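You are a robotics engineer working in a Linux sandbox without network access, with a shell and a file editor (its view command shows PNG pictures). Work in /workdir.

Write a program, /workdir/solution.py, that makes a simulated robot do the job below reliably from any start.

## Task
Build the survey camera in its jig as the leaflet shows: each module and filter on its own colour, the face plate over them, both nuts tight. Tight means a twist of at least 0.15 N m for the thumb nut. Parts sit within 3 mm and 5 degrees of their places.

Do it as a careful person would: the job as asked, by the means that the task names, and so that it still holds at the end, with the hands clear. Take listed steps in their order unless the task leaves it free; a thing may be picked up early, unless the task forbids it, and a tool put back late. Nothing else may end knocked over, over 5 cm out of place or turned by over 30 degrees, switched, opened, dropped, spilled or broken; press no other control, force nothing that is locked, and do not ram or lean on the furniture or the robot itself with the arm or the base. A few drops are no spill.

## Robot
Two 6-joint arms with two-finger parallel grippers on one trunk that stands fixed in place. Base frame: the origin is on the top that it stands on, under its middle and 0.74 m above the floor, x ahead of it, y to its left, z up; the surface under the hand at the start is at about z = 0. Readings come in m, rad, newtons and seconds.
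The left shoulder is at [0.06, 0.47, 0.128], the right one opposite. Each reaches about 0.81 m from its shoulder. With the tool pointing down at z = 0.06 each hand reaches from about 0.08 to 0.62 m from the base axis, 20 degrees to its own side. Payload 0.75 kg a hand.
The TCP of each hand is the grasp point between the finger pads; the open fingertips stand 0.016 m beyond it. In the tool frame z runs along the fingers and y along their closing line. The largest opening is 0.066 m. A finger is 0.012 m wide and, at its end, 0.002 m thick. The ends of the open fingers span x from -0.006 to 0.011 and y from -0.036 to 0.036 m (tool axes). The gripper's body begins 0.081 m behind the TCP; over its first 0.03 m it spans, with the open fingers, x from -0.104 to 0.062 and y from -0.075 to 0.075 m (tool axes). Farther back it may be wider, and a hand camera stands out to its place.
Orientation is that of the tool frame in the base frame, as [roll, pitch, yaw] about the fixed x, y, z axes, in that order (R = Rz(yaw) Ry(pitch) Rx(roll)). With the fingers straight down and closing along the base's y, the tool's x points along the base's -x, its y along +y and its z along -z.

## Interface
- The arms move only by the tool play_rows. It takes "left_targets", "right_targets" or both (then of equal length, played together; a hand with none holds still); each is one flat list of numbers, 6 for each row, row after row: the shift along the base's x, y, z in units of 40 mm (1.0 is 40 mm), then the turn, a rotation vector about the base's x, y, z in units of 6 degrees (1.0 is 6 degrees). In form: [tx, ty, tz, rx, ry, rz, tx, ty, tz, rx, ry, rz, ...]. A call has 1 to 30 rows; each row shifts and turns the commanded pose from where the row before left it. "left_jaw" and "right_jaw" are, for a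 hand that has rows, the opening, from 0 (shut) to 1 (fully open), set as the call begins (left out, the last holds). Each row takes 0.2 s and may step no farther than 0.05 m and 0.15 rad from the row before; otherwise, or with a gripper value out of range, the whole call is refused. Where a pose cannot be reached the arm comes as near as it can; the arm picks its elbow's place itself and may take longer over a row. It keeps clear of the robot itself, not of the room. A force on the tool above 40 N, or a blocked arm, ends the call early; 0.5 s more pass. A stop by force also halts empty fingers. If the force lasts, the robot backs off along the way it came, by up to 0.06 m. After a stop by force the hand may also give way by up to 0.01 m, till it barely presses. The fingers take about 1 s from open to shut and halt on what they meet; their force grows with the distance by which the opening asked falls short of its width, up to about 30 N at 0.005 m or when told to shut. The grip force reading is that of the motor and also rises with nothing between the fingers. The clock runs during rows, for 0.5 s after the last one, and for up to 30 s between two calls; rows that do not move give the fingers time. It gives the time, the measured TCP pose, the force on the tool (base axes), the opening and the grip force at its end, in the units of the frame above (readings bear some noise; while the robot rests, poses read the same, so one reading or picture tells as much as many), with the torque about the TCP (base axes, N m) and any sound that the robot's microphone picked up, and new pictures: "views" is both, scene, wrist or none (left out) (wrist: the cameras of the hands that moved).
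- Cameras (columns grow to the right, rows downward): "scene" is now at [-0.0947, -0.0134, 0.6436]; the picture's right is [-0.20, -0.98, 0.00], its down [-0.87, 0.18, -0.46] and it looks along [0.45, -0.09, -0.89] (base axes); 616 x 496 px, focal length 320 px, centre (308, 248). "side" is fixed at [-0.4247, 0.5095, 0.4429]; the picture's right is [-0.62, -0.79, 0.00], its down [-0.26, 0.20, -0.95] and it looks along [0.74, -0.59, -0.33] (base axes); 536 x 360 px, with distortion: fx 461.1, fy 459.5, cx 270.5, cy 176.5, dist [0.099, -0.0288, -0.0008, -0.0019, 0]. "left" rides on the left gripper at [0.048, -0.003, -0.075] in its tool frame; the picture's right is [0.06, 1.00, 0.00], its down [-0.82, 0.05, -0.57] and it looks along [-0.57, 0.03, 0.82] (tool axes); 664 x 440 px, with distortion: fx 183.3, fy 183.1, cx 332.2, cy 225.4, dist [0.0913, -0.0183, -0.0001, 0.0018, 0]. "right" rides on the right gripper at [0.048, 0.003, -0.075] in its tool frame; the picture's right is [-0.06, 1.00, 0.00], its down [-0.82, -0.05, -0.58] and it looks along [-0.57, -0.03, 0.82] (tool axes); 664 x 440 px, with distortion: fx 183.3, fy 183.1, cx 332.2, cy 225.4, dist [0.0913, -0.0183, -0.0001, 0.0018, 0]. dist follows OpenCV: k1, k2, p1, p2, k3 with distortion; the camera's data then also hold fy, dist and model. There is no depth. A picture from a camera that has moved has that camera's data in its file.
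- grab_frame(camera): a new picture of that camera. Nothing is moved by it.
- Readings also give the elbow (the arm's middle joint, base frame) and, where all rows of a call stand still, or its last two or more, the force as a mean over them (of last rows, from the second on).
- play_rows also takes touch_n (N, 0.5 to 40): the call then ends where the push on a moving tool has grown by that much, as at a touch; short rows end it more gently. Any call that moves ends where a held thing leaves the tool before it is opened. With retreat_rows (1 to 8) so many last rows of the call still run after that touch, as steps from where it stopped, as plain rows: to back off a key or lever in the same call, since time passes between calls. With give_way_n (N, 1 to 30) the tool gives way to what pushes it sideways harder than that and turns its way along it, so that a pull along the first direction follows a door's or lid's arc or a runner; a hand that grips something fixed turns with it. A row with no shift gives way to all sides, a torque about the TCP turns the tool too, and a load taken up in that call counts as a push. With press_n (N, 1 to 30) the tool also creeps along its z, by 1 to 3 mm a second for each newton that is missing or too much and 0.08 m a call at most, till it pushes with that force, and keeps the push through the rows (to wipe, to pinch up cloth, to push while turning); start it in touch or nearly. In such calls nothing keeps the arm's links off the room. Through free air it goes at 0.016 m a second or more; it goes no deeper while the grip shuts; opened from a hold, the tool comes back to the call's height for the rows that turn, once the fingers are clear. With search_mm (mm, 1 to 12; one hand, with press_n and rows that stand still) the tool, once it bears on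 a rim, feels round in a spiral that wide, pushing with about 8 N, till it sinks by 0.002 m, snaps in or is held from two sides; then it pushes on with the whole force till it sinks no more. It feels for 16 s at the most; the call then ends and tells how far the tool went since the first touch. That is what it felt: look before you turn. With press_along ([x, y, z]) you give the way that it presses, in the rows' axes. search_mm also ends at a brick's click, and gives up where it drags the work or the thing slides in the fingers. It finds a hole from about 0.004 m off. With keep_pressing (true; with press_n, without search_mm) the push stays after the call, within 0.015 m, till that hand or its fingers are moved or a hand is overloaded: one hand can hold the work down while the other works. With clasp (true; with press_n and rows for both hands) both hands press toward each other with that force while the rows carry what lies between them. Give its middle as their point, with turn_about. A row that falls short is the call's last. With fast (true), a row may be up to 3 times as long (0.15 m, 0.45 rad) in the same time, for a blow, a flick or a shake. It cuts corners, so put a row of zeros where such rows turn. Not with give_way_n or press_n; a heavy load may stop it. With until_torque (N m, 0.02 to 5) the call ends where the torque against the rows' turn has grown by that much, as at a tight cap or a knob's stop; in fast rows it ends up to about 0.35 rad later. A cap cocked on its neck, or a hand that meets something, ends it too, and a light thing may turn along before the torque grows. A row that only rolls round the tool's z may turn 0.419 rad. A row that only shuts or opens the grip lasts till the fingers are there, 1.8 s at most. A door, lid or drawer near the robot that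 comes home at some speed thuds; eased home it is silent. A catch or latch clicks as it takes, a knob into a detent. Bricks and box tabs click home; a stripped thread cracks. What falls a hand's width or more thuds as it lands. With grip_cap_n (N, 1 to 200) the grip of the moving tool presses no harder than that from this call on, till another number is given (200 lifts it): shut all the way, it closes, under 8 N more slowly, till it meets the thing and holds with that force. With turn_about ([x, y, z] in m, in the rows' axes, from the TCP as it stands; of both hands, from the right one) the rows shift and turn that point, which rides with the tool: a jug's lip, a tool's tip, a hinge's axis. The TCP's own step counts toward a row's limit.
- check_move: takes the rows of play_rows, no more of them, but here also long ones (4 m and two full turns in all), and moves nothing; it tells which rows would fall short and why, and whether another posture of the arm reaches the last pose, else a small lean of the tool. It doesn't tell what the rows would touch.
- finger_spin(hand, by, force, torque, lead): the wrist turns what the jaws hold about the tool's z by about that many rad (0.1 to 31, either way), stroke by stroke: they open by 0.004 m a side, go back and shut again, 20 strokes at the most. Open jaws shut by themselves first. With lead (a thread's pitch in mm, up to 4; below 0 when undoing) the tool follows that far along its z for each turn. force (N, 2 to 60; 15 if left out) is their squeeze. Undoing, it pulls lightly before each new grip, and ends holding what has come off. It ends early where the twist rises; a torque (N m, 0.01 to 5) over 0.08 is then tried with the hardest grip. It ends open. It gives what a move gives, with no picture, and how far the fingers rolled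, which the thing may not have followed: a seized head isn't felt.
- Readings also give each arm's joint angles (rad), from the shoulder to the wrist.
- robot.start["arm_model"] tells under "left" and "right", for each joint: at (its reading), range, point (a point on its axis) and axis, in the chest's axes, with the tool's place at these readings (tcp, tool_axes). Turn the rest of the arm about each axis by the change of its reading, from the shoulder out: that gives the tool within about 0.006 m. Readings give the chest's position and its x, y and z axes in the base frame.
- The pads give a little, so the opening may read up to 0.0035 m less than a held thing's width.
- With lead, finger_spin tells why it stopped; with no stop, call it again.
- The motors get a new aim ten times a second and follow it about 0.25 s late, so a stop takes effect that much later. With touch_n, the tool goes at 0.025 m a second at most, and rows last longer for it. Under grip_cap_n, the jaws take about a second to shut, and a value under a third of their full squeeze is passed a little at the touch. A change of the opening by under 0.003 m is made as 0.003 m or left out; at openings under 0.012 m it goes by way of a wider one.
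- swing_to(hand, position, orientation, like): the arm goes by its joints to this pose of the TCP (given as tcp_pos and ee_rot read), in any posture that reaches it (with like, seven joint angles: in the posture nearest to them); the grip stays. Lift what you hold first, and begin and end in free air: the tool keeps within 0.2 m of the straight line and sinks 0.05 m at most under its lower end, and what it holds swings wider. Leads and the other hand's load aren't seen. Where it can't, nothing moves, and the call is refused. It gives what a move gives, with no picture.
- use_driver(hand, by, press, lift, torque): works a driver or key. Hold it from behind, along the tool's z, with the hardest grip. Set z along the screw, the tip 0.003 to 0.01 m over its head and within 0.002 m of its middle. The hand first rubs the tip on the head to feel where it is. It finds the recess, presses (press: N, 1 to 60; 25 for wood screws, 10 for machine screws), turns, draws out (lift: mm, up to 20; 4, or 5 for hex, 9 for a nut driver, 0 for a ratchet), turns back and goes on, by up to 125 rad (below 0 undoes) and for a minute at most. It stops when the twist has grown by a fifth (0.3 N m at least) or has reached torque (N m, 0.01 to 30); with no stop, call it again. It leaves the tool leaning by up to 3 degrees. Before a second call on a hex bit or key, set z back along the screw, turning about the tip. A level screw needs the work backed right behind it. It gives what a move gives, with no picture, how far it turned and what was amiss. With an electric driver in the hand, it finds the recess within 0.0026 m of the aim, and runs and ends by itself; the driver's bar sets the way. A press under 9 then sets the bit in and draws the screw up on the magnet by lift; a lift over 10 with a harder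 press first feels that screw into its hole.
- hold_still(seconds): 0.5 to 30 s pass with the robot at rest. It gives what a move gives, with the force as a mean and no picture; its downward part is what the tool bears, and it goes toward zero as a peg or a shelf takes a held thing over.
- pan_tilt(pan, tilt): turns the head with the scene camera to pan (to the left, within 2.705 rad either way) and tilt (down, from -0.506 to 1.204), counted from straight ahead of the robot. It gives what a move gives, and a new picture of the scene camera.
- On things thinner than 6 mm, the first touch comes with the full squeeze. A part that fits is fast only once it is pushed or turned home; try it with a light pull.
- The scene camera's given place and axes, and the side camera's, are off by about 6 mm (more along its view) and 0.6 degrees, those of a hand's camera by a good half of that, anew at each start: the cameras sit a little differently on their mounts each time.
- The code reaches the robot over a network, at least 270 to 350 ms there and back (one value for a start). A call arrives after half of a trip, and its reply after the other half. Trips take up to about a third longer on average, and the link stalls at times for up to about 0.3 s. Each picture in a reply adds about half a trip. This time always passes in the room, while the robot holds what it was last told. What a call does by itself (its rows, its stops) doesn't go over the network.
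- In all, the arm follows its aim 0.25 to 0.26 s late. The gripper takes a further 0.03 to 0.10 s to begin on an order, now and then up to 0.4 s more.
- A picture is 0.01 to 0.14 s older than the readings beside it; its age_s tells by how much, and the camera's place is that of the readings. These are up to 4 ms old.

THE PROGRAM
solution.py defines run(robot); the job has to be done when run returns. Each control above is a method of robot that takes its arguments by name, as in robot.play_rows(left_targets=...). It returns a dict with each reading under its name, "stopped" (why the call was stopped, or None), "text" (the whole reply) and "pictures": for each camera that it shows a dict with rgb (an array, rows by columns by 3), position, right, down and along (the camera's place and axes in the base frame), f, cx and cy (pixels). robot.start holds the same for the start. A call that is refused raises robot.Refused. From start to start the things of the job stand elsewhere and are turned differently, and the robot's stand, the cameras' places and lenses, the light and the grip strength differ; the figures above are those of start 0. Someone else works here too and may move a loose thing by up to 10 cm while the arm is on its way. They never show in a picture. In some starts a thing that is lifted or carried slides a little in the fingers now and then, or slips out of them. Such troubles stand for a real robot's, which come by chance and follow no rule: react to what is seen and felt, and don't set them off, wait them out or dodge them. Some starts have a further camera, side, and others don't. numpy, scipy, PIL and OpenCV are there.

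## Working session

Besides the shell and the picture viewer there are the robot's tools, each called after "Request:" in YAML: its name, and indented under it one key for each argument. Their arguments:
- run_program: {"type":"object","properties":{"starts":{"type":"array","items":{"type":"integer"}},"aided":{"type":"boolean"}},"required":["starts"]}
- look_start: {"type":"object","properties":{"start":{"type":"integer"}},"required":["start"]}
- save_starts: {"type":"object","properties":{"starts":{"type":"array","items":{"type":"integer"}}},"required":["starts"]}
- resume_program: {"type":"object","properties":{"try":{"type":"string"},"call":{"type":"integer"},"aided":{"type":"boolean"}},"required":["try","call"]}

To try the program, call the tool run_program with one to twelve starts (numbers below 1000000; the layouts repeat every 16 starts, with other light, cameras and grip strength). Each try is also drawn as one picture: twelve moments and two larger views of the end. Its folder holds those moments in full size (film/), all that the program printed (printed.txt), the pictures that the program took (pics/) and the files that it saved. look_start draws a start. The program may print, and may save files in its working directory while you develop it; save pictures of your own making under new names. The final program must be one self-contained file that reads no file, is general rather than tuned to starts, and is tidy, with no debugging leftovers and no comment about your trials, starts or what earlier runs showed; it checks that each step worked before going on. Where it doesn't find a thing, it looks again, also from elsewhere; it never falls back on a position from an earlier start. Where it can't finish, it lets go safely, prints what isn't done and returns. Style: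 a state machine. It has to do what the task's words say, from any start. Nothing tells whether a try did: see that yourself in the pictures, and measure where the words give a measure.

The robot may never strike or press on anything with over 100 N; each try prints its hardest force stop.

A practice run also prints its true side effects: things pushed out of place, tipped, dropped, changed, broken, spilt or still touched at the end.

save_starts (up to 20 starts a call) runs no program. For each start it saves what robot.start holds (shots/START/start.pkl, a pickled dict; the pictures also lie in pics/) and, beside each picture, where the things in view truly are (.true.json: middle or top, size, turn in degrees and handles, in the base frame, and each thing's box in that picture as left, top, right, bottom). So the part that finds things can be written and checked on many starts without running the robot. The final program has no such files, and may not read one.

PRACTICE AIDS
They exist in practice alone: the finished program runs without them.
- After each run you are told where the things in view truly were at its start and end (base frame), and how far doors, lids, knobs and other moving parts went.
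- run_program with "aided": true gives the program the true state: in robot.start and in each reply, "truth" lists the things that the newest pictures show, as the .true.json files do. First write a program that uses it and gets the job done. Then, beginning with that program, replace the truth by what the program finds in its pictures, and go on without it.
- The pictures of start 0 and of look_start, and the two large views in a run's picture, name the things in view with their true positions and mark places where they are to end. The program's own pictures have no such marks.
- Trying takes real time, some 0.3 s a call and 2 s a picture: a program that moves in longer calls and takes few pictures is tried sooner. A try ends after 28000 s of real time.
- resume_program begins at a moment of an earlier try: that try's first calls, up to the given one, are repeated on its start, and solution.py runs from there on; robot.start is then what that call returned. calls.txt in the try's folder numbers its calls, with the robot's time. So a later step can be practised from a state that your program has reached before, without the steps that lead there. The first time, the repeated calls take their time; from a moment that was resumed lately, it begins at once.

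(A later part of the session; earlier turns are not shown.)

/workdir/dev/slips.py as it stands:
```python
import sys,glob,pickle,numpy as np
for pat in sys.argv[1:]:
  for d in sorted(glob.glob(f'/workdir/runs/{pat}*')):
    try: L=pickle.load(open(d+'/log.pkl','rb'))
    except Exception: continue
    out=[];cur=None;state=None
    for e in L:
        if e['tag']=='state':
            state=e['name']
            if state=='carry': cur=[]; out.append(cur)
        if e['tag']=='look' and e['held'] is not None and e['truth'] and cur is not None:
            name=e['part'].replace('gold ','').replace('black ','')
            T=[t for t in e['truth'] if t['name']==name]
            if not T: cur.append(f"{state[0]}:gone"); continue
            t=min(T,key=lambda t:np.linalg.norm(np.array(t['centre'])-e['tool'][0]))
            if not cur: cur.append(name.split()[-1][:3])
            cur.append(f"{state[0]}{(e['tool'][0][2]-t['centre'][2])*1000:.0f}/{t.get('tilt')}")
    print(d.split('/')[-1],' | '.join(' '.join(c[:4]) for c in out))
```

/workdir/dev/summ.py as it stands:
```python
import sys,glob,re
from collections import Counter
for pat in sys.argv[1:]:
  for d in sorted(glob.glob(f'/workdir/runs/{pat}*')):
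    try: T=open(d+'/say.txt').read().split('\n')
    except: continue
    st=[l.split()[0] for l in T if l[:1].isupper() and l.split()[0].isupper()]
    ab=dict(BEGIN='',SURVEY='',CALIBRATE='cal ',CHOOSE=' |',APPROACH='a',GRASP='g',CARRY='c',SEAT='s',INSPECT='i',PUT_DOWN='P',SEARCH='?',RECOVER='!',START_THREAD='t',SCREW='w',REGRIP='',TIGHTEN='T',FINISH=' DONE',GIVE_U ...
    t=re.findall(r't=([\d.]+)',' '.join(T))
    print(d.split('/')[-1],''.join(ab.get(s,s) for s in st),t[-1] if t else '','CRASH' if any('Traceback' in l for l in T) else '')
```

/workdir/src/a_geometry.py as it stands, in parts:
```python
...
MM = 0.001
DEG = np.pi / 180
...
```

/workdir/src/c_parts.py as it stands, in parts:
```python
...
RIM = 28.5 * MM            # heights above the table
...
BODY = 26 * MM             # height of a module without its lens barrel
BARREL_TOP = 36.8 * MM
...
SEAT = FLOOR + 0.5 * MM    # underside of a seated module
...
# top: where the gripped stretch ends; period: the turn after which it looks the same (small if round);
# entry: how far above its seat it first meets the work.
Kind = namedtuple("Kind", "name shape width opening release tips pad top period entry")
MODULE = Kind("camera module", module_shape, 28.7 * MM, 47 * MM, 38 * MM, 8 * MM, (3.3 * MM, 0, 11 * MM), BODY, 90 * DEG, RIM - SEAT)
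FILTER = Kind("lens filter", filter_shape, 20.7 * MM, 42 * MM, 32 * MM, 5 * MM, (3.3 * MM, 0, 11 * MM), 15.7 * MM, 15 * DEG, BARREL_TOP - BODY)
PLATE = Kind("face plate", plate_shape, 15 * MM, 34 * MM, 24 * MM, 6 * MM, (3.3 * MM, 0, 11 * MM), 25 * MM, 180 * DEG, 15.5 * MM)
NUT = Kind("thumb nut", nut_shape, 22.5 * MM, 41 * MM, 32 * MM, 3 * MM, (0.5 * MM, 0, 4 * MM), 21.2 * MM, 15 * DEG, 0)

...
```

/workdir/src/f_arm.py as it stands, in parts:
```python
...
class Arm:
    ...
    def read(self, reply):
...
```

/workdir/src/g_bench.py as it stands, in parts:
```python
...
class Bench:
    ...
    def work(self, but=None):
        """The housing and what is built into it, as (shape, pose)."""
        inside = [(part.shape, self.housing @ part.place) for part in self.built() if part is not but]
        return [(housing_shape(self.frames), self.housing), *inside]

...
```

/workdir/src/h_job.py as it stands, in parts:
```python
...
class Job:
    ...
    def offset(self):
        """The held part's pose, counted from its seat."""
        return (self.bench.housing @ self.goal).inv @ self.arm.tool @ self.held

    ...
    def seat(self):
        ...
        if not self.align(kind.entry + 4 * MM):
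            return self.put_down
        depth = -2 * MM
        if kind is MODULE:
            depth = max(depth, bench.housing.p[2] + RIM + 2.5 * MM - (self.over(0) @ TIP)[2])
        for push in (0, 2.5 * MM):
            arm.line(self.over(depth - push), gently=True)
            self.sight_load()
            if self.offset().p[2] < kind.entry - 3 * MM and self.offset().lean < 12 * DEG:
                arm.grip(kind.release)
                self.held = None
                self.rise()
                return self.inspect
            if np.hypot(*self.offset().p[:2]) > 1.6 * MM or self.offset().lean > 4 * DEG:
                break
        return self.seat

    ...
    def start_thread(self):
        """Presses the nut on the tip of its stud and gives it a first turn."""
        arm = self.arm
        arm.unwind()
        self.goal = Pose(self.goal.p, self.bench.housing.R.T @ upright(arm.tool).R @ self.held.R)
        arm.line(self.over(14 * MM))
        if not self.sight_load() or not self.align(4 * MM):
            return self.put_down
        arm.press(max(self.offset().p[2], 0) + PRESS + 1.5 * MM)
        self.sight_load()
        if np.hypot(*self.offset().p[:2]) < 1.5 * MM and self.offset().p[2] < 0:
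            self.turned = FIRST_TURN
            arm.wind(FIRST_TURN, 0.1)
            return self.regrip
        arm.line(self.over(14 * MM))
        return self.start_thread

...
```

Request:
run_program:
  starts: [63,64,65,66,72,74,76,77]
  aided: true

```text
start 63: the program ran to its end; ended at 529 s after 227 calls; force stops 0; side effects: none; picture: runs/031_start63/film.png
truly, at the start (base frame, m): blue camera module middle [0.47, 0.178, 0.02], turned 166.0 degrees; blue lens filter middle [0.082, -0.147, 0.009], turned 8.0 degrees; green camera module middle [0.417, 0.013, 0.02], turned -176.0 degrees; green lens filter middle [0.398, 0.101, 0.009], turned -167.0 degrees; red camera module middle [0.443, 0.377, 0.02], turned 86.0 degrees; red lens filter middle [0.297, 0.197, 0.009], turned -175.0 degrees; purple camera module middle [0.308, 0.288, 0.02], turned -161.0 degrees; purple lens filter middle [0.205, -0.011, 0.009], turned 86.0 degrees; face plate middle [0.296, -0.344, 0.013], turned 176.0 degrees; thumb nut middle [0.24, 0.3, 0.011], turned -39.0 degrees; thumb nut middle [0.113, 0.065, 0.011], turned -5.0 degrees; camera housing middle [0.288, 0.02, 0.032], turned -90.0 degrees; leaflet middle [0.634, 0.097, 0.133], turned -99.0 degrees
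truly, at the end (base frame, m): blue camera module middle [0.47, 0.178, 0.02], turned 166.0 degrees; blue lens filter middle [0.082, -0.147, 0.009], turned 8.0 degrees; green camera module middle [0.417, 0.013, 0.02], turned -176.0 degrees; green lens filter middle [0.398, 0.101, 0.009], turned -167.0 degrees; red camera module middle [0.443, 0.377, 0.02], turned 86.0 degrees; red lens filter middle [0.297, 0.197, 0.009], turned -175.0 degrees; purple camera module middle [0.308, 0.288, 0.02], turned -161.0 degrees; purple lens filter middle [0.205, -0.011, 0.009], turned 86.0 degrees; face plate middle [0.288, 0.02, 0.058], turned -91.0 degrees; thumb nut middle [0.289, 0.088, 0.06], turned 71.0 degrees; thumb nut middle [0.287, -0.048, 0.06], turned 165.0 degrees; torch middle [0.663, 0.54, 0.022], turned -94.0 degrees; tablet computer middle [0.663, -0.5, 0.004], turned -86.0 degrees
The survey camera is built and both nuts are tight.
visits to trouble states: {}

start 64: the program ran to its end; ended at 515 s after 219 calls; force stops 0; side effects: none; picture: runs/031_start64/film.png
truly, at the start (base frame, m): blue camera module middle [0.323, 0.183, 0.02], turned -180.0 degrees; blue lens filter middle [0.164, -0.367, 0.009], turned 87.0 degrees; green camera module middle [0.38, 0.078, 0.02], turned 115.0 degrees; green lens filter middle [0.39, -0.016, 0.009], turned 14.0 degrees; red camera module middle [0.4, 0.196, 0.02], turned -83.0 degrees; red lens filter middle [0.222, -0.235, 0.009], turned -7.0 degrees; purple camera module middle [0.3, 0.337, 0.02], turned 11.0 degrees; purple lens filter middle [0.394, -0.322, 0.009], turned 44.0 degrees; face plate middle [0.329, -0.47, 0.013], turned 75.0 degrees; thumb nut middle [0.134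, 0.025, 0.011], turned -76.0 degrees; thumb nut middle [0.236, 0.261, 0.011], turned -54.0 degrees; camera housing middle [0.288, -0.08, 0.032], turned -90.0 degrees; leaflet middle [0.567, -0.019, 0.133], turned -88.0 degrees; torch middle [0.663, 0.44, 0.022], turned -94.0 degrees
truly, at the end (base frame, m): blue camera module middle [0.323, 0.183, 0.02], turned -180.0 degrees; blue lens filter middle [0.164, -0.367, 0.009], turned 87.0 degrees; green camera module middle [0.38, 0.078, 0.02], turned 115.0 degrees; green lens filter middle [0.39, -0.016, 0.009], turned 14.0 degrees; red camera module middle [0.4, 0.196, 0.02], turned -83.0 degrees; red lens filter middle [0.222, -0.235, 0.009], turned -7.0 degrees; purple camera module middle [0.3, 0.337, 0.02], turned 11.0 degrees; purple lens filter middle [0.394, -0.322, 0.009], turned 44.0 degrees; face plate middle [0.288, -0.08, 0.058], turned 89.0 degrees; thumb nut middle [0.287, -0.148, 0.06], turned -3.0 degrees; thumb nut middle [0.288, -0.012, 0.06], turned 55.0 degrees; torch middle [0.663, 0.44, 0.022], turned -94.0 degrees; tablet computer middle [0.663, -0.6, 0.004], turned -86.0 degrees; camera housing middle [0.288, -0.08, 0.032], turned -90.0 degrees
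The survey camera is built and both nuts are tight.
visits to trouble states: {}

start 65: the program ran to its end; ended at 217 s after 84 calls; force stops 0; side effects: none; picture: runs/031_start65/film.png
truly, at the start (base frame, m): blue camera module middle [0.282, 0.289, 0.02], turned -112.0 degrees; blue lens filter middle [0.182, -0.06, 0.009], turned -144.0 degrees; green camera module middle [0.436, 0.458, 0.02], turned 170.0 degrees; green lens filter middle [0.342, -0.006, 0.009], turned 97.0 degrees; red camera module middle [0.286, 0.539, 0.02], turned 32.0 degrees; red lens filter middle [0.387, 0.077, 0.009], turned 31.0 degrees; purple camera module middle [0.443, 0.302, 0.02], turned -71.0 degrees; purple lens filter middle [0.28, -0.009, 0.009], turned -164.0 degrees; face plate middle [0.186, -0.289, 0.013], turned -124.0 degrees; thumb nut middle [0.33, 0.357, 0.011], turned -5.0 degrees; thumb nut middle [0.075, 0.11, 0.011], turned 58.0 degrees; tablet computer middle [0.663, -0.4, 0.004], turned -86.0 degrees; power bank middle [0.663, -0.72, 0.008], turned -94.0 degrees; camera housing middle [0.288, 0.12, 0.032], turned -90.0 degrees; torch middle [0.663, 0.64, 0.022], turned -94.0 degrees
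truly, at the end (base frame, m): blue camera module middle [0.282, 0.289, 0.02], turned -112.0 degrees; blue lens filter middle [0.182, -0.06, 0.009], turned -144.0 degrees; green camera module middle [0.436, 0.458, 0.02], turned 170.0 degrees; green lens filter middle [0.342, -0.006, 0.009], turned 97.0 degrees; red camera module middle [0.286, 0.539, 0.02], turned 32.0 degrees; red lens filter middle [0.426, 0.071, 0.009], turned 24.0 degrees; purple camera module middle [0.443, 0.302, 0.02], turned -71.0 degrees; purple lens filter middle [0.28, -0.009, 0.009], turned -164.0 degrees; face plate middle [0.378, 0.122, 0.029], turned 85.0 degrees; thumb nut middle [0.33, 0.357, 0.011], turned -5.0 degrees; thumb nut middle [0.075, 0.11, 0.011], turned 58.0 degrees; camera housing middle [0.288, 0.12, 0.032], turned -90.0 degrees; tablet computer middle [0.663, -0.4, 0.004], turned -86.0 degrees
Stopped: the black face plate was not found. Not done: red camera module, green camera module, blue camera module, purple camera module, red lens filter, green lens filter, blue lens filter, purple lens filter, black face plate, gold thumb nut, gold thumb nut
visits to trouble states: {'search': 1}

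start 66: the program ran to its end; ended at 581 s after 244 calls; force stops 0; side effects: none; picture: runs/031_start66/film.png
truly, at the start (base frame, m): blue camera module middle [0.389, -0.177, 0.02], turned -180.0 degrees; blue lens filter middle [0.087, -0.054, 0.009], turned -117.0 degrees; green camera module middle [0.443, -0.028, 0.02], turned 53.0 degrees; green lens filter middle [0.375, -0.083, 0.009], turned 19.0 degrees; red camera module middle [0.146, 0.199, 0.02], turned 179.0 degrees; red lens filter middle [0.296, 0.109, 0.009], turned 138.0 degrees; purple camera module middle [0.102, 0.296, 0.02], turned 86.0 degrees; purple lens filter middle [0.286, -0.323, 0.009], turned -177.0 degrees; face plate middle [0.359, -0.431, 0.013], turned 175.0 degrees; thumb nut middle [0.455, 0.182, 0.011], turned 117.0 degrees; thumb nut middle [0.391, 0.194, 0.011], turned 36.0 degrees; camera housing middle [0.288, -0.08, 0.032], turned -90.0 degrees; leaflet middle [0.653, -0.136, 0.133], turned -90.0 degrees
truly, at the end (base frame, m): blue camera module middle [0.389, -0.177, 0.02], turned -180.0 degrees; blue lens filter middle [0.087, -0.054, 0.009], turned -117.0 degrees; green camera module middle [0.443, -0.028, 0.02], turned 53.0 degrees; green lens filter middle [0.375, -0.083, 0.009], turned 19.0 degrees; red camera module middle [0.146, 0.199, 0.02], turned 179.0 degrees; red lens filter middle [0.296, 0.109, 0.009], turned 138.0 degrees; purple camera module middle [0.102, 0.296, 0.02], turned 86.0 degrees; purple lens filter middle [0.286, -0.323, 0.009], turned -177.0 degrees; face plate middle [0.288, -0.08, 0.058], turned -91.0 degrees; thumb nut middle [0.287, -0.148, 0.06], turned -171.0 degrees; thumb nut middle [0.289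, -0.012, 0.06], turned 133.0 degrees; torch middle [0.663, 0.44, 0.022], turned -94.0 degrees; tablet computer middle [0.663, -0.6, 0.004], turned -86.0 degrees; camera housing middle [0.288, -0.08, 0.032], turned -91.0 degrees
The survey camera is built and both nuts are tight.
visits to trouble states: {'put_down': 1}

start 72: the program ran to its end; ended at 621 s after 273 calls; force stops 0; side effects: none; picture: runs/031_start72/film.png
truly, at the start (base frame, m): blue camera module middle [0.296, 0.213, 0.02], turned -125.0 degrees; blue lens filter middle [0.357, -0.131, 0.009], turned 92.0 degrees; green camera module middle [0.309, 0.298, 0.02], turned -106.0 degrees; green lens filter middle [0.397, 0.025, 0.009], turned 44.0 degrees; red camera module middle [0.185, 0.047, 0.02], turned 90.0 degrees; red lens filter middle [0.47, -0.024, 0.009], turned 0.0 degrees; purple camera module middle [0.083, 0.255, 0.02], turned 140.0 degrees; purple lens filter middle [0.149, -0.222, 0.009], turned 126.0 degrees; face plate middle [0.346, -0.387, 0.013], turned -24.0 degrees; thumb nut middle [0.285, 0.142, 0.011], turned -81.0 degrees; thumb nut middle [0.208, 0.226, 0.011], turned -16.0 degrees; tablet computer middle [0.663, -0.5, 0.004], turned -86.0 degrees; camera housing middle [0.288, 0.02, 0.032], turned -90.0 degrees
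truly, at the end (base frame, m): blue camera module middle [0.296, 0.213, 0.02], turned -125.0 degrees; blue lens filter middle [0.357, -0.131, 0.009], turned 92.0 degrees; green camera module middle [0.309, 0.298, 0.02], turned -106.0 degrees; green lens filter middle [0.397, 0.025, 0.009], turned 44.0 degrees; red camera module middle [0.185, 0.047, 0.02], turned 90.0 degrees; red lens filter middle [0.47, -0.024, 0.009], turned 0.0 degrees; purple camera module middle [0.083, 0.255, 0.02], turned 140.0 degrees; purple lens filter middle [0.149, -0.222, 0.009], turned 126.0 degrees; face plate middle [0.288, 0.021, 0.058], turned 89.0 degrees; thumb nut middle [0.287, -0.048, 0.06], turned 26.0 degrees; thumb nut middle [0.289, 0.088, 0.06], turned 120.0 degrees; torch middle [0.663, 0.54, 0.022], turned -94.0 degrees; tablet computer middle [0.663, -0.5, 0.004], turned -86.0 degrees
The survey camera is built and both nuts are tight.
visits to trouble states: {'put_down': 1}

start 74: the program ran to its end; ended at 652 s after 291 calls; force stops 0; side effects: none; picture: runs/031_start74/film.png
truly, at the start (base frame, m): blue camera module middle [0.3, 0.259, 0.02], turned -95.0 degrees; blue lens filter middle [0.186, 0.109, 0.009], turned -63.0 degrees; green camera module middle [0.45, 0.226, 0.02], turned -87.0 degrees; green lens filter middle [0.321, -0.048, 0.009], turned -144.0 degrees; red camera module middle [0.435, 0.122, 0.02], turned -4.0 degrees; red lens filter middle [0.1, -0.052, 0.009], turned 82.0 degrees; purple camera module middle [0.424, 0.454, 0.02], turned -165.0 degrees; purple lens filter middle [0.074, -0.182, 0.009], turned -10.0 degrees; face plate middle [0.392, -0.272, 0.013], turned -116.0 degrees; thumb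 nut middle [0.026, 0.314, 0.011], turned 121.0 degrees; thumb nut middle [0.236, 0.265, 0.011], turned -95.0 degrees; camera housing middle [0.288, 0.07, 0.032], turned -90.0 degrees; leaflet middle [0.613, -0.038, 0.133], turned -97.0 degrees
truly, at the end (base frame, m): blue camera module middle [0.3, 0.259, 0.02], turned -95.0 degrees; blue lens filter middle [0.186, 0.109, 0.009], turned -63.0 degrees; green camera module middle [0.45, 0.226, 0.02], turned -87.0 degrees; green lens filter middle [0.321, -0.048, 0.009], turned -144.0 degrees; red camera module middle [0.435, 0.122, 0.02], turned -4.0 degrees; red lens filter middle [0.1, -0.052, 0.009], turned 82.0 degrees; purple camera module middle [0.424, 0.454, 0.02], turned -165.0 degrees; purple lens filter middle [0.074, -0.182, 0.009], turned -10.0 degrees; face plate middle [0.288, 0.07, 0.058], turned -91.0 degrees; thumb nut middle [0.289, 0.138, 0.06], turned -75.0 degrees; thumb nut middle [0.287, 0.002, 0.06], turned 1.0 degrees; tablet computer middle [0.663, -0.45, 0.004], turned -86.0 degrees; torch middle [0.663, 0.59, 0.022], turned -94.0 degrees
The survey camera is built and both nuts are tight.
visits to trouble states: {'search': 1, 'put_down': 1}

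start 76: the program ran to its end; ended at 624 s after 266 calls; force stops 0; side effects: none; picture: runs/031_start76/film.png
truly, at the start (base frame, m): blue camera module middle [0.126, 0.145, 0.02], turned 153.0 degrees; blue lens filter middle [0.375, -0.151, 0.009], turned -45.0 degrees; green camera module middle [0.196, 0.208, 0.02], turned 45.0 degrees; green lens filter middle [0.214, -0.19, 0.009], turned -114.0 degrees; red camera module middle [0.272, 0.34, 0.02], turned 47.0 degrees; red lens filter middle [0.301, 0.168, 0.009], turned 36.0 degrees; purple camera module middle [0.026, 0.214, 0.02], turned -50.0 degrees; purple lens filter middle [0.316, -0.109, 0.009], turned 9.0 degrees; face plate middle [0.315, -0.357, 0.013], turned -120.0 degrees; thumb nut middle [0.348, 0.446, 0.011], turned 167.0 degrees; thumb nut middle [0.408, 0.368, 0.011], turned 86.0 degrees; tablet computer middle [0.663, -0.5, 0.004], turned -86.0 degrees; camera housing middle [0.288, 0.02, 0.032], turned -90.0 degrees
truly, at the end (base frame, m): blue camera module middle [0.126, 0.145, 0.02], turned 153.0 degrees; blue lens filter middle [0.375, -0.151, 0.009], turned -45.0 degrees; green camera module middle [0.196, 0.208, 0.02], turned 45.0 degrees; green lens filter middle [0.214, -0.19, 0.009], turned -114.0 degrees; red camera module middle [0.272, 0.34, 0.02], turned 47.0 degrees; red lens filter middle [0.301, 0.168, 0.009], turned 36.0 degrees; purple camera module middle [0.026, 0.214, 0.02], turned -50.0 degrees; purple lens filter middle [0.316, -0.109, 0.009], turned 9.0 degrees; face plate middle [0.288, 0.02, 0.058], turned -91.0 degrees; thumb nut middle [0.289, 0.088, 0.06], turned -137.0 degrees; thumb nut middle [0.287, -0.048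, 0.06], turned 139.0 degrees; tablet computer middle [0.663, -0.5, 0.004], turned -86.0 degrees; torch middle [0.663, 0.54, 0.022], turned -94.0 degrees
The survey camera is built and both nuts are tight.
visits to trouble states: {'put_down': 1}

start 77: the program ran to its end; ended at 617 s after 269 calls; force stops 0; side effects: none; picture: runs/031_start77/film.png
truly, at the start (base frame, m): blue camera module middle [0.293, 0.197, 0.02], turned 65.0 degrees; blue lens filter middle [0.169, 0.035, 0.009], turned -119.0 degrees; green camera module middle [0.389, 0.065, 0.02], turned -144.0 degrees; green lens filter middle [0.261, -0.222, 0.009], turned -10.0 degrees; red camera module middle [0.288, 0.311, 0.02], turned 29.0 degrees; red lens filter middle [0.267, -0.136, 0.009], turned -144.0 degrees; purple camera module middle [0.149, 0.299, 0.02], turned 50.0 degrees; purple lens filter middle [0.197, -0.09, 0.009], turned -132.0 degrees; face plate middle [0.377, -0.376, 0.013], turned 48.0 degrees; thumb nut middle [0.181, 0.103, 0.011], turned 70.0 degrees; thumb nut middle [0.139, 0.15, 0.011], turned 149.0 degrees; camera housing middle [0.288, 0.02, 0.032], turned -90.0 degrees; leaflet middle [0.577, 0.069, 0.133], turned -94.0 degrees
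truly, at the end (base frame, m): blue camera module middle [0.293, 0.197, 0.02], turned 65.0 degrees; blue lens filter middle [0.169, 0.035, 0.009], turned -119.0 degrees; green camera module middle [0.389, 0.065, 0.02], turned -144.0 degrees; green lens filter middle [0.261, -0.222, 0.009], turned -10.0 degrees; red camera module middle [0.288, 0.311, 0.02], turned 29.0 degrees; red lens filter middle [0.267, -0.136, 0.009], turned -144.0 degrees; purple camera module middle [0.149, 0.299, 0.02], turned 50.0 degrees; purple lens filter middle [0.197, -0.09, 0.009], turned -132.0 degrees; face plate middle [0.288, 0.02, 0.058], turned 90.0 degrees; thumb nut middle [0.287, -0.048, 0.06], turned -178.0 degrees; thumb nut middle [0.289, 0.088, 0.06], turned -49.0 degrees; torch middle [0.663, 0.54, 0.022], turned -94.0 degrees; tablet computer middle [0.663, -0.5, 0.004], turned -86.0 degrees
The survey camera is built and both nuts are tight.
visits to trouble states: {'put_down': 1, 'search': 1}
```

```bash
cd /workdir; python dev/summ.py 031; python dev/nuts.py 031; for s in 63 64 66 72 74 76 77; do echo == $s; awk '/^START_THREAD/{f=1;print} /^REGRIP/{f=0} f&&/offset/' runs/031_start$s/say.txt | cut -c1-60 | paste -sd' ' | sed 's/  */ /g; s/gold thumb nut //g; s/held \[[^]]*\]\?//g' ; done; awk '/^APPROACH/{f=1} f' runs/031_start65/say.txt | cut -c1-200 | head -40
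```

```text
031_start63 cal  |agcsi |agctwwwwwwwT |agctwwwwwwwT | DONE 524.0 
031_start64 cal  |agcsi |agctwwwwwwwT |agctwwwwwwwT | DONE 509.8 
031_start65 cal  |agcsi? GAVE UP 213.5 
031_start66 cal  |agcsi |agcPagctwwwwwwwT |agctwwwwwwwT | DONE 575.6 
031_start72 cal  |agcsi |agcPagctwwwwwwwTTT |agctwwwwwwwT | DONE 615.4 
031_start74 cal  |aga?agcsi |agctwwwwwwwTwT |agagcPagctwwwwwwwTwTT | DONE 646.5 
031_start76 cal  |agcsi |agcPagctwwwwwwwT |agctwwwwwwwTT | DONE 618.5 
031_start77 cal  |agcsi |agcPagctwwwwwwTwT |aga?agctwwwwwwwTwTT | DONE 612.1 
031_start63 past [-117, 24] turned 38.3 pulls [0.28] | past [-108, 23] turned 38.4 pulls [0.29]
031_start64 past [-112, 25] turned 38.4 pulls [0.28] | past [-111, 47] turned 39.0 pulls [0.29]
031_start65 
031_start66 past [-114, 24] turned 38.2 pulls [0.29] | past [-117, 28] turned 38.6 pulls [0.29]
031_start72 past [-116, 8, 16, 27] turned 38.6 pulls [0.13, 0.2, 0.29] | past [-111, 28] turned 38.4 pulls [0.3]
031_start74 past [-114, 28] turned 38.3 pulls [0.29] | past [-113, 29, 32] turned 39.0 pulls [0.21, 0.29]
031_start76 past [-113, 24] turned 38.2 pulls [0.3] | past [-113, 38, 42] turned 38.7 pulls [0.27, 0.31]
031_start77 past [-116, 22] turned 38.4 pulls [0.28] | past [-106, 18, 23] turned 38.2 pulls [0.24, 0.29]
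== 63
START_THREAD right c70 t=178.6 cpu=13 offset [-0.5 -0.1 4.4] lean 0.1  offset [ 1.2 0.5 -2.2] lean 0.7  START_THREAD left c151 t=365.0 cpu=18 offset [ 0.1 -0.4 4.4] lean 0.3  offset [-0. 0.6 -1.2] lean 0.4 
== 64
START_THREAD right c64 t=165.3 cpu=13 offset [ 0.3 -1.1 3.4] lean 0.1  offset [-0.3 1.1 -2.2] lean 0.6  START_THREAD left c144 t=354.1 cpu=17 offset [-0.2 -0.2 3.4] lean 0.2  offset [ 0.5 -0.5 -2.2] lean 0.5 
== 66
START_THREAD right c81 t=213.6 cpu=16 offset [-0. 0.3 3.1] lean 0.1  offset [-0.8 0.8 -1.6] lean 0.4  START_THREAD left c159 t=397.6 cpu=21 offset [1.1 0.6 2. ] lean 0.2  offset [-0.5 1.3 5.6] lean 0.1  offset [ 0.8 -0.7 3.1] lean 0.2  offset [ 1. -0.1 -0.9] lean 0.4 
== 72
START_THREAD right c79 t=211.4 cpu=17 offset [-0.6 0.6 1.6] lean 0.3  offset [-0.4 0.6 -1.3] lean 0.4  START_THREAD left c206 t=468.7 cpu=22 offset [0.3 0.2 4.1] lean 0.2  offset [ 0.5 0.2 -1.5] lean 0.5 
== 74
START_THREAD left c84 t=210.5 cpu=15 offset [ 0.1 -0.1 0.8] lean 5.2  offset [-0.5 0.8 -0.7] lean 4.9  START_THREAD left c192 t=451.1 cpu=27 offset [ 0.1 -0. 3.4] lean 0.2  offset [-0.4 0.7 -0.2] lean 0.6 
== 76
START_THREAD right c86 t=225.1 cpu=17 offset [-2.6 0.1 3.8] lean 0.3  offset [ 0. -0.4 3.7] lean 0.1  offset [-1. -0.2 -1.7] lean 0.7  START_THREAD left c166 t=410.9 cpu=22 offset [-0. -2.3 3.2] lean 0.1  offset [1.1 0.4 3. ] lean 0.4  offset [-0.4 0.4 3.9] lean 0.1  offset [-0.2 0.6 -0.1] lean 0.2 
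== 77
START_THREAD right c83 t=217.0 cpu=15 offset [-0.5 -0.8 6. ] lean 0.1  offset [ 0.2 0. -1.4] lean 0.9  START_THREAD left c177 t=435.8 cpu=21 offset [-0.5 -0.4 3. ] lean 0.1  offset [-0.6 0.7 -0.2] lean 0.1 
APPROACH black face plate left c29 t=79.7 cpu=9 
   look#10 c32 t=90.0 w=34.1 tool [ 206.5 -281.6  106.3] truth [([186, -289, 13], -124.0, 0)]
     slide plate:bla 0.74 [6. 6. 0. 0.]
     fit sight_loose plate:bla 0.92 388 d [-0.1  0.4  1.8  3.1  2.  33.8] at [ 206.9 -281.6    1.8] lean 0.2
GRASP black face plate right c32 t=90.0 cpu=9 
   look#11 c35 t=95.7 w=34.1 tool [ 211.6 -275.2   66.6] truth [([186, -289, 13], -124.0, 0)]
     slide plate:bla 0.78 [0. 0. 0. 0.]
     fit sight_loose plate:bla 0.91 362 d [-0.1 -0.2 -0.4  4.1  2.4  1.1] at [ 206.8 -281.8    1.4] lean 0.3
   grip t=105.2 w=15.1 g=27.5 tz=0.02 q5=-0.078 lag5=-1  
CARRY black face plate right c41 t=107.9 cpu=10 
   look#12 c42 t=108.9 w=15.1 tool [ 211.4 -277.4  112.5] truth [([186, -290, 103], -124.0, 1)]
     fit sight_held plate:bla 0.81 264 d [ 0.3  0.4 -0.4  5.9 -0.8  0.3] at [ 207.6 -283.    92.3] lean 1.3
SEAT black face plate right c43 t=115.5 cpu=10 
   look#13 c45 t=118.3 w=15.1 tool [307.6 117.   85.2] truth [([287, 119, 78], 90.0, 1)]
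     fit sight_held plate:bla 0.87 275 d [ 0.  -0.2  0.1 -0.4  2.5  0.3] at [307.3 123.7  65.1] lean 0.9
     fit sight_work housing:whi 0.92 67 d [ 0.2  0.1 -0.1  0.7 -0.   2.1] at [308.2 125.1  -0.1] lean 0.0
   look#14 c49 t=125.5 w=15.1 tool [307.6 117.2  85.2] truth [([287, 119, 78], 90.0, 0)]
     fit sight_held plate:bla 0.86 277 d [-0.  -0.  -0.   0.4  1.  -0.6] at [307.5 124.2  65.2] lean 0.2
     fit sight_work housing:whi 0.91 73 d [-0.   0.1 -0.3 -0.4  1.5  0.5] at [308.1 125.1  -0.4] lean 0.1
     offset [ 1.  -0.8 20. ] lean 0.2 held [-1.9 -0.  21.1]
   look#15 c53 t=132.6 w=15.1 tool [308.  118.8  88.4] truth [([288, 121, 82], 90.0, 0)]
     fit sight_held plate:bla 0.87 278 d [-0.  -0.  -0.   0.8  0.9 -0. ] at [307.9 125.8  68.4] lean 0.4
     fit sight_work housing:whi 0.97 103 d [-0.3 -0.4 -0.2 -0.1  0.2  1.4] at [307.8 124.7  -0.6] lean 0.1
     offset [-1.1  0.  23.4] lean 0.4 held [-1.9 -0.1 21.1]
   look#16 c57 t=139.6 w=15.1 tool [309.2 118.2  86.3] truth [([289, 120, 80], 90.0, 0)]
     fit sight_held plate:bla 0.87 276 d [-0.   0.   0.  -0.8  0.6 -0.1] at [309.1 125.3  66.4] lean 0.1
     fit sight_work housing:whi 0.97 92 d [ 0.2  0.2 -0.3 -0.2 -0.  -0.3] at [308.  124.9  -0.9] lean 0.1
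     offset [-0.3  1.  21.7] lean 0.1 held [-1.9 -0.1 21.1]
   look#17 c59 t=144.4 w=15.1 tool [310.7 121.   73.9] truth [([291, 123, 68], 90.0, 0)]
     fit sight_held plate:bla 0.85 267 d [ -0.   -0.2   0.2 -22.6   8.    1. ] at [310.7 128.2  54.2] lean 0.1
     fit sight_work housing:whi 0.93 71 d [ 0.   0.1 -0.3  0.2 -1.9 -0.7] at [308.  125.   -1.2] lean 0.0
     offset [-3.2  2.8  9.8] lean 0.1 held [-2.  -0.1 20.9]
   grip t=146.3 w=23.9 g=0.1 tz=0.01 q5=2.566 lag5=-6  
INSPECT black face plate right c61 t=148.5 cpu=12 
   look#18 c62 t=149.5 w=23.9 tool [311.4 121.7 110.5] truth [([378, 122, 29], 85.0, 19)]
     fit sight_work housing:whi 0.00 0 d [0. 0. 0. 0. 0. 0.] at [308.  125.   -1.2] lean 0.0
     fit inspect plate:bla 0.23 68 d [  2.    0.8  -6.1  32.1 -16.7 -11.3] at [309.9 125.8  38.3] lean 2.1
SEARCH black face plate right c62 t=149.5 cpu=13 
   look#19 c68 t=168.8 w=66.0 tool [265.1  49.1 165. ] truth [([378, 122, 29], 85.0, 19)]
   look#20 c70 t=174.4 w=66.0 tool [357.8 250.5 168. ] truth [([378, 122, 29], 85.0, 19)]
```

View /workdir/runs/031_start65/film.png

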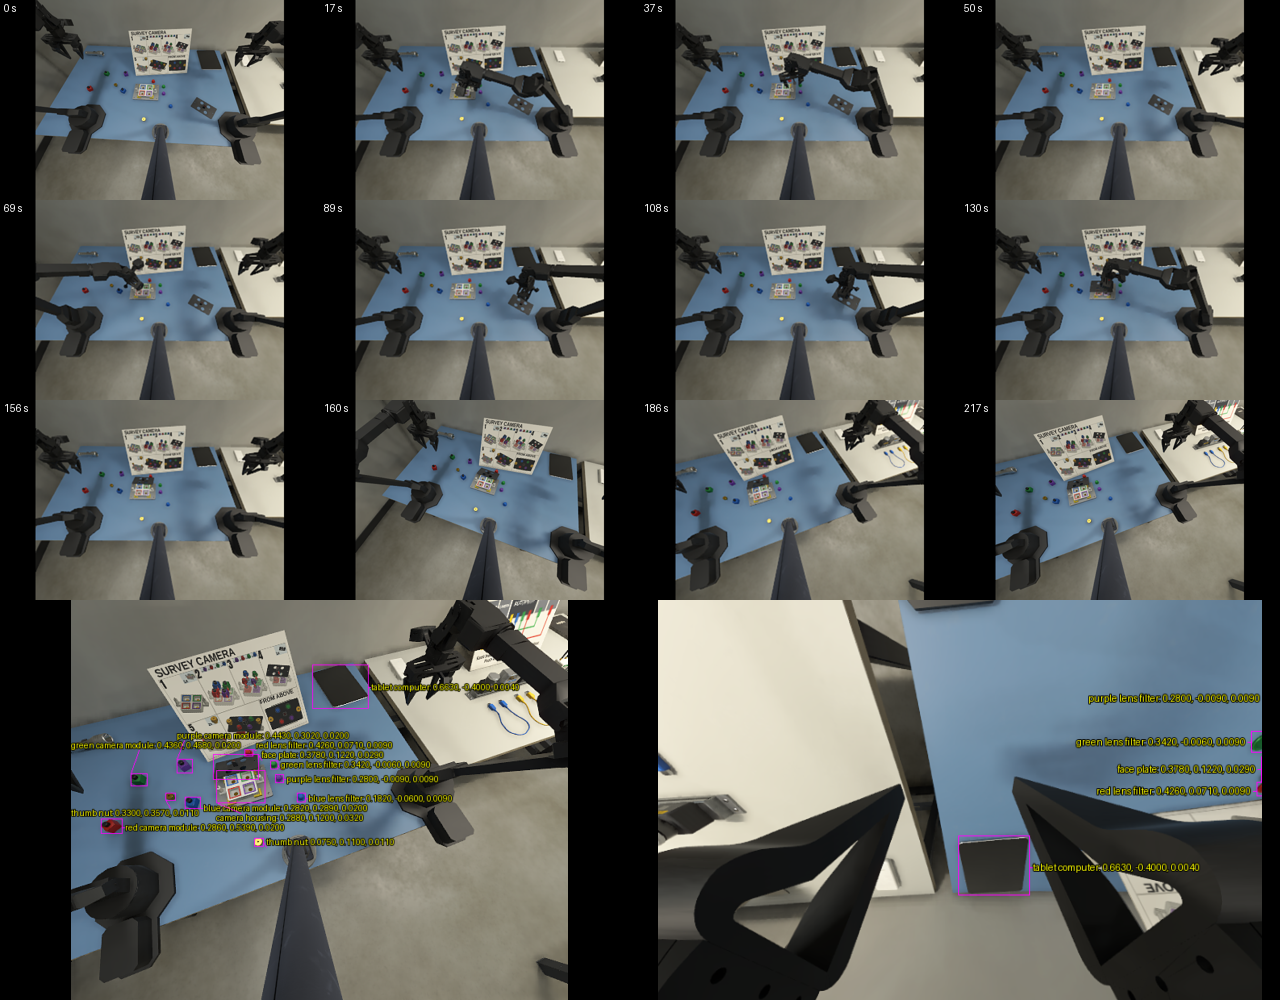

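```bash
cd /workdir && python - <<'EOF'
p='src/c_parts.py'; s=open(p).read()
s=s.replace('''# entry: how far above its seat it first meets the work.
Kind = namedtuple("Kind", "name shape width opening release tips pad top period entry")''','''# entry: how far above its seat it first meets the work; sunk: below this the work leads it home.
Kind = namedtuple("Kind", "name shape width opening release tips pad top period entry sunk")''')
s=s.replace("90 * DEG, RIM - SEAT)","90 * DEG, RIM - SEAT, 9 * MM)").replace("15 * DEG, BARREL_TOP - BODY)","15 * DEG, BARREL_TOP - BODY, 6 * MM)").replace("180 * DEG, 15.5 * MM)","180 * DEG, 15.5 * MM, 5.5 * MM)").replace("21.2 * MM, 15 * DEG, 0)","21.2 * MM, 15 * DEG, 0, 0)")
open(p,'w').write(s)
p='src/h_job.py'; s=open(p).read()
s=s.replace("if self.offset().p[2] < kind.entry - 3 * MM and","if self.offset().p[2] < kind.sunk and")
s=s.replace("< 1.5 * MM and self.offset().p[2] < 0:","< 1.5 * MM and self.offset().p[2] < 0.5 * MM:")
open(p,'w').write(s)
EOF
python dev/slips.py 021 024 028 031 | cut -c1-330; for d in runs/0{05,06,07,08,09,10,11}_start4; do echo $d; grep -il "left the tool\|thud" $d/*.txt; done
```

```text
021_start48 mod c9/1 s8/1 s8/1 | mod c4/0 s5/0 s5/0 | mod c7/0 s6/0 s6/1 | mod c5/1 s6/0 s5/0 | fil c10/1 s10/2 s10/1
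021_start49 mod c6/0 s5/0 s6/1 | mod c6/0 s7/0 s7/1 | mod c5/0 s5/0 s5/0 | mod c5/1 s6/1 s6/0 | fil c10/0 s10/1 s10/1
021_start50 mod c13/1 s12/1 s12/0 | mod c6/1 s6/1 s6/1 | mod c6/1 s7/0 s7/0 | mod c5/0 s4/1 s5/1 | fil c12/1 s12/0 s12/1 | fil c12/0 s12/1 s12/0 | fil c14/0 s14/1 s15/0 | fil c12/0 s12/0 s15/1 | pla c9/0 s15/0 s15/0 | nut c9/0 p9/1 | nut c5/0 p4/0 | nut c5/1 p5/1
021_start52 mod c8/1 s7/0 s7/0 | mod c6/1 s5/1 s5/1 | mod c6/0 s6/0 s6/0 | mod c6/0 s6/1 s5/1 | fil c9/0 s9/0 s9/0 | fil c13/0 s14/0 s14/0 | fil c11/0 s11/0 s12/1
024_start48 mod c8/0 s6/1 s7/1 | mod c7/0 s7/1 s7/0 | mod c6/0 s5/0 s5/0 | mod c6/0 s4/1 s4/0 | fil c12/0 s13/1 s12/0 | fil c10/0 s9/0 s9/0
024_start49 mod c4/0 s5/0 s5/0 | mod c5/0 s4/0 s5/0 | mod c5/0 s5/0 s5/0 | mod c5/0 s5/0 s6/0 | fil c11/0 s9/1 s10/1
024_start50 mod c10/1 s9/1 s9/0 | mod c6/0 s4/1 s6/0 | mod c5/0 s5/0 s6/0 | mod c4/0 s4/1 s4/0 | fil c12/1 s13/1 s13/0 | fil c12/0 s12/1 s12/0 | fil c9/0 s10/1 s9/1 | fil c13/1 s12/1 s12/1 | pla c8/0 s8/0 s8/0 | nut c7/1 p7/1 | nut c9/0 s9/0 s8/0
024_start52 mod c7/1 s6/0 s5/0 | mod c6/0 s5/1 s5/0 | mod c6/0 s7/1 s8/0 | mod c7/0 s6/0 s6/0 | fil c11/0 s12/1 s12/0 | fil c14/0 s15/0 s15/0 | fil c11/0 s10/0 s10/1 | fil c11/0 s10/0 s10/0 | pla c10/1 s14/0 s14/0 | nut c19/1 s17/0 s18/2 | nut c10/0 s9/0 s9/0
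028_start55 mod c4/0 s5/0 s5/0 | mod c4/0 s6/0 s5/1 | mod c5/0 s6/0 s6/1 | mod c4/0 s6/0 s6/0 | fil c13/0 s14/1 s14/1 | fil c11/0 s11/0 s10/0 | fil c11/1 s10/1 s11/0 | fil c10/1 s11/0 s10/1 | pla c10/0 s9/1 s10/0 | nut c9/1 s8/1 s8/7 | nut c9/1 s9/0 s9/0
028_start56 mod c4/0 s5/1 s5/0 | mod c6/1 s6/1 s5/1 | mod c3/0 s3/0 s3/1 | mod c4/0 s3/0 s4/1 | fil c11/0 s11/1 s11/2 | fil c14/0 s14/2 s14/0 | fil c12/1 s11/1 s11/1 | fil c13/1 s12/1 s12/1 | pla c11/1 s10/1 s9/0 | nut c9/0 s10/1 s10/0
028_start57 mod c5/1 s5/1 s4/0 | mod c4/0 s4/0 s4/1 | mod c5/0 s5/0 s5/0 | mod c4/0 s3/0 s4/0 | fil c11/0 s11/1 s12/1 | fil c11/0 s11/0 s10/0 | fil c11/0 s12/1 s11/0 | fil c13/0 s12/0 s12/0 | pla c10/1 s9/1 s9/0 | nut c9/0 s9/1 s9/0 | nut c9/0 s9/0 s8/0
028_start58 mod c5/0 s4/0 s3/1 | mod c4/1 s4/0 s3/0 | mod c6/0 s6/1 s5/1 | mod c5/0 s6/1 s5/0 | fil c12/0 s12/1 s12/1 | fil c13/0 s12/0 s12/1 | fil c12/0 s13/1 s13/1 | fil c12/0 s12/0 s11/0 | pla c8/0 s9/1 s9/0 | nut c8/0 s7/0 s9/5
028_start59 mod c4/0 s5/1 s5/0 | mod c4/1 s5/1 s5/0 | mod c6/0 s5/1 s6/0 | mod c5/0 s6/1 s6/0 | fil c12/0 s12/1 s12/0 | fil c11/0 s10/0 s11/1 | fil c12/0 s11/0 s11/0 | fil c10/0 s10/0 s10/0 | pla c9/1 s8/0 s8/0 | nut c7/1 s7/1 s7/0 | nut c7/1 s9/0 s9/1
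028_start60 mod c6/0 s5/0 s6/0 | mod c5/1 s4/0 s5/0 | mod c4/0 s4/1 s4/0 | mod c7/1 s6/1 s6/0 | fil c12/0 s12/0 s12/1 | fil c11/1 s12/0 s11/1 | fil c14/0 s14/1 s13/0 | fil c13/0 s14/1 s13/1 | pla c8/1 s8/1 s9/0 | nut c7/0 s7/1 s7/1 | nut c8/0 s8/1 s8/0
028_start61 mod c6/0 s5/0 s6/0 | mod c6/0 s9/1 s10/0 | mod c5/0 s7/2 s7/0 | mod c6/0 s7/0 s7/0 | fil c13/0 s13/1 s13/1 | fil c11/0 s16/0 s16/1 | fil c12/1 s11/1 s11/0 | fil c11/0 s10/0 s10/1 | pla c12/0 s11/0 s11/0 | nut c8/0 s8/0 s8/0 | nut c9/1 s8/0 s8/1
028_start62 mod c6/0 s6/1 s6/1 | mod c5/0 s5/0 s4/0 | mod c5/0 s9/1 s9/0 | mod c6/0 s9/1 s10/0 | fil c12/0 s13/1 s14/0 | fil c14/0 s15/1 s15/1 | fil c10/0 s11/0 s11/1 | fil c13/0 s13/1 s14/1 | pla c9/1 s14/1 s13/0 | nut c8/0 s8/1 s8/0 | nut c7/1 p7/0 | nut c7/0 s7/1 s8/0
031_start63 pla c13/0 s20/0 s20/1 | nut c7/0 s6/1 s6/1 | nut c8/0 s7/1 s8/0
031_start64 pla c8/0 s9/0 s8/0 | nut c6/0 s12/2 s12/1 | nut c9/0 s8/0 s8/1
031_start65 pla c10/1 s7/1 s7/0
031_start66 pla c10/0 s9/0 s9/0 | nut c8/1 p8/0 | nut c9/0 s9/0 s9/1 | nut c9/0 s8/0 s8/1
031_start72 pla c10/0 s15/0 s15/0 | nut c8/0 p9/0 | nut c7/0 s7/0 s8/0 | nut c9/0 s9/0 s9/0
031_start74 pla c7/1 s9/0 s8/0 | nut c8/0 s8/0 s8/5 | nut c8/0 p7/10 | nut c9/0 s8/1 s9/0
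031_start76 pla c9/0 s14/1 s14/0 | nut c10/0 p11/0 | nut c8/0 s8/0 s8/1 | nut c8/1 s14/3 s13/1
031_start77 pla c10/0 s9/1 s8/0 | nut c7/0 p8/0 | nut c7/1 s7/0 s7/1 | nut c6/1 s8/0 s8/0
runs/005_start4
runs/006_start4
runs/007_start4
runs/008_start4
runs/009_start4
runs/010_start4
runs/011_start4
```

```bash
cd /workdir && cat build.sh && wc -l src/* dev/*.py && ls runs 2>/dev/null | tail -5; ls
```

```text
#!/bin/bash
cd /workdir
if [ "$1" = final ]; then cat src/[a-z]_*.py > solution.py; else cat src/[a-z]_*.py dev/trace.py $1 > solution.py; fi
python -m pyflakes solution.py 2>/dev/null; python -c "import ast;ast.parse(open('solution.py').read())"; wc -l solution.py
    76 src/a_geometry.py
    87 src/b_shapes.py
   103 src/c_parts.py
   208 src/d_vision.py
   130 src/e_survey.py
   330 src/f_arm.py
   243 src/g_bench.py
   494 src/h_job.py
    69 dev/ba.py
    26 dev/ba_prep.py
    36 dev/base.py
    42 dev/common.py
    49 dev/d1.py
    34 dev/e1.py
    42 dev/e10.py
    14 dev/e11.py
     8 dev/e12.py
    14 dev/e2.py
    25 dev/e3.py
    10 dev/e4.py
    31 dev/e5.py
     5 dev/e6.py
   102 dev/e7.py
    46 dev/e7lib.py
    21 dev/e8.py
    10 dev/e9.py
    13 dev/ev1.py
    18 dev/ev2.py
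    19 dev/fr.py
     3 dev/fr2.py
     5 dev/fr3.py
    11 dev/k1.py
    19 dev/k2.py
    16 dev/k3.py
    23 dev/k4.py
    29 dev/k5.py
    20 dev/k6.py
    18 dev/k7.py
    53 dev/k8.py
    28 dev/kin.py
    42 dev/lib.py
    10 dev/logwrap.py
    60 dev/m1.py
    18 dev/m2.py
    21 dev/mont.py
    13 dev/n1.py
     7 dev/n2.py
    21 dev/nuts.py
    30 dev/pl.py
    11 dev/plot.py
    32 dev/revive.py
    18 dev/slips.py
    10 dev/summ.py
    15 dev/sv.py
     5 dev/t.py
    74 dev/trace.py
    85 dev/vis.py
    16 dev/x1.py
    29 dev/x_jump.py
    12 dev/x_nut1.py
    19 dev/x_nut2.py
     8 dev/x_nuts_only.py
    33 dev/x_trim.py
  3119 total
031_start66
031_start72
031_start74
031_start76
031_start77
__pycache__
build.sh
dev
pics
runs
shots
solution.py
src
start0
view
```

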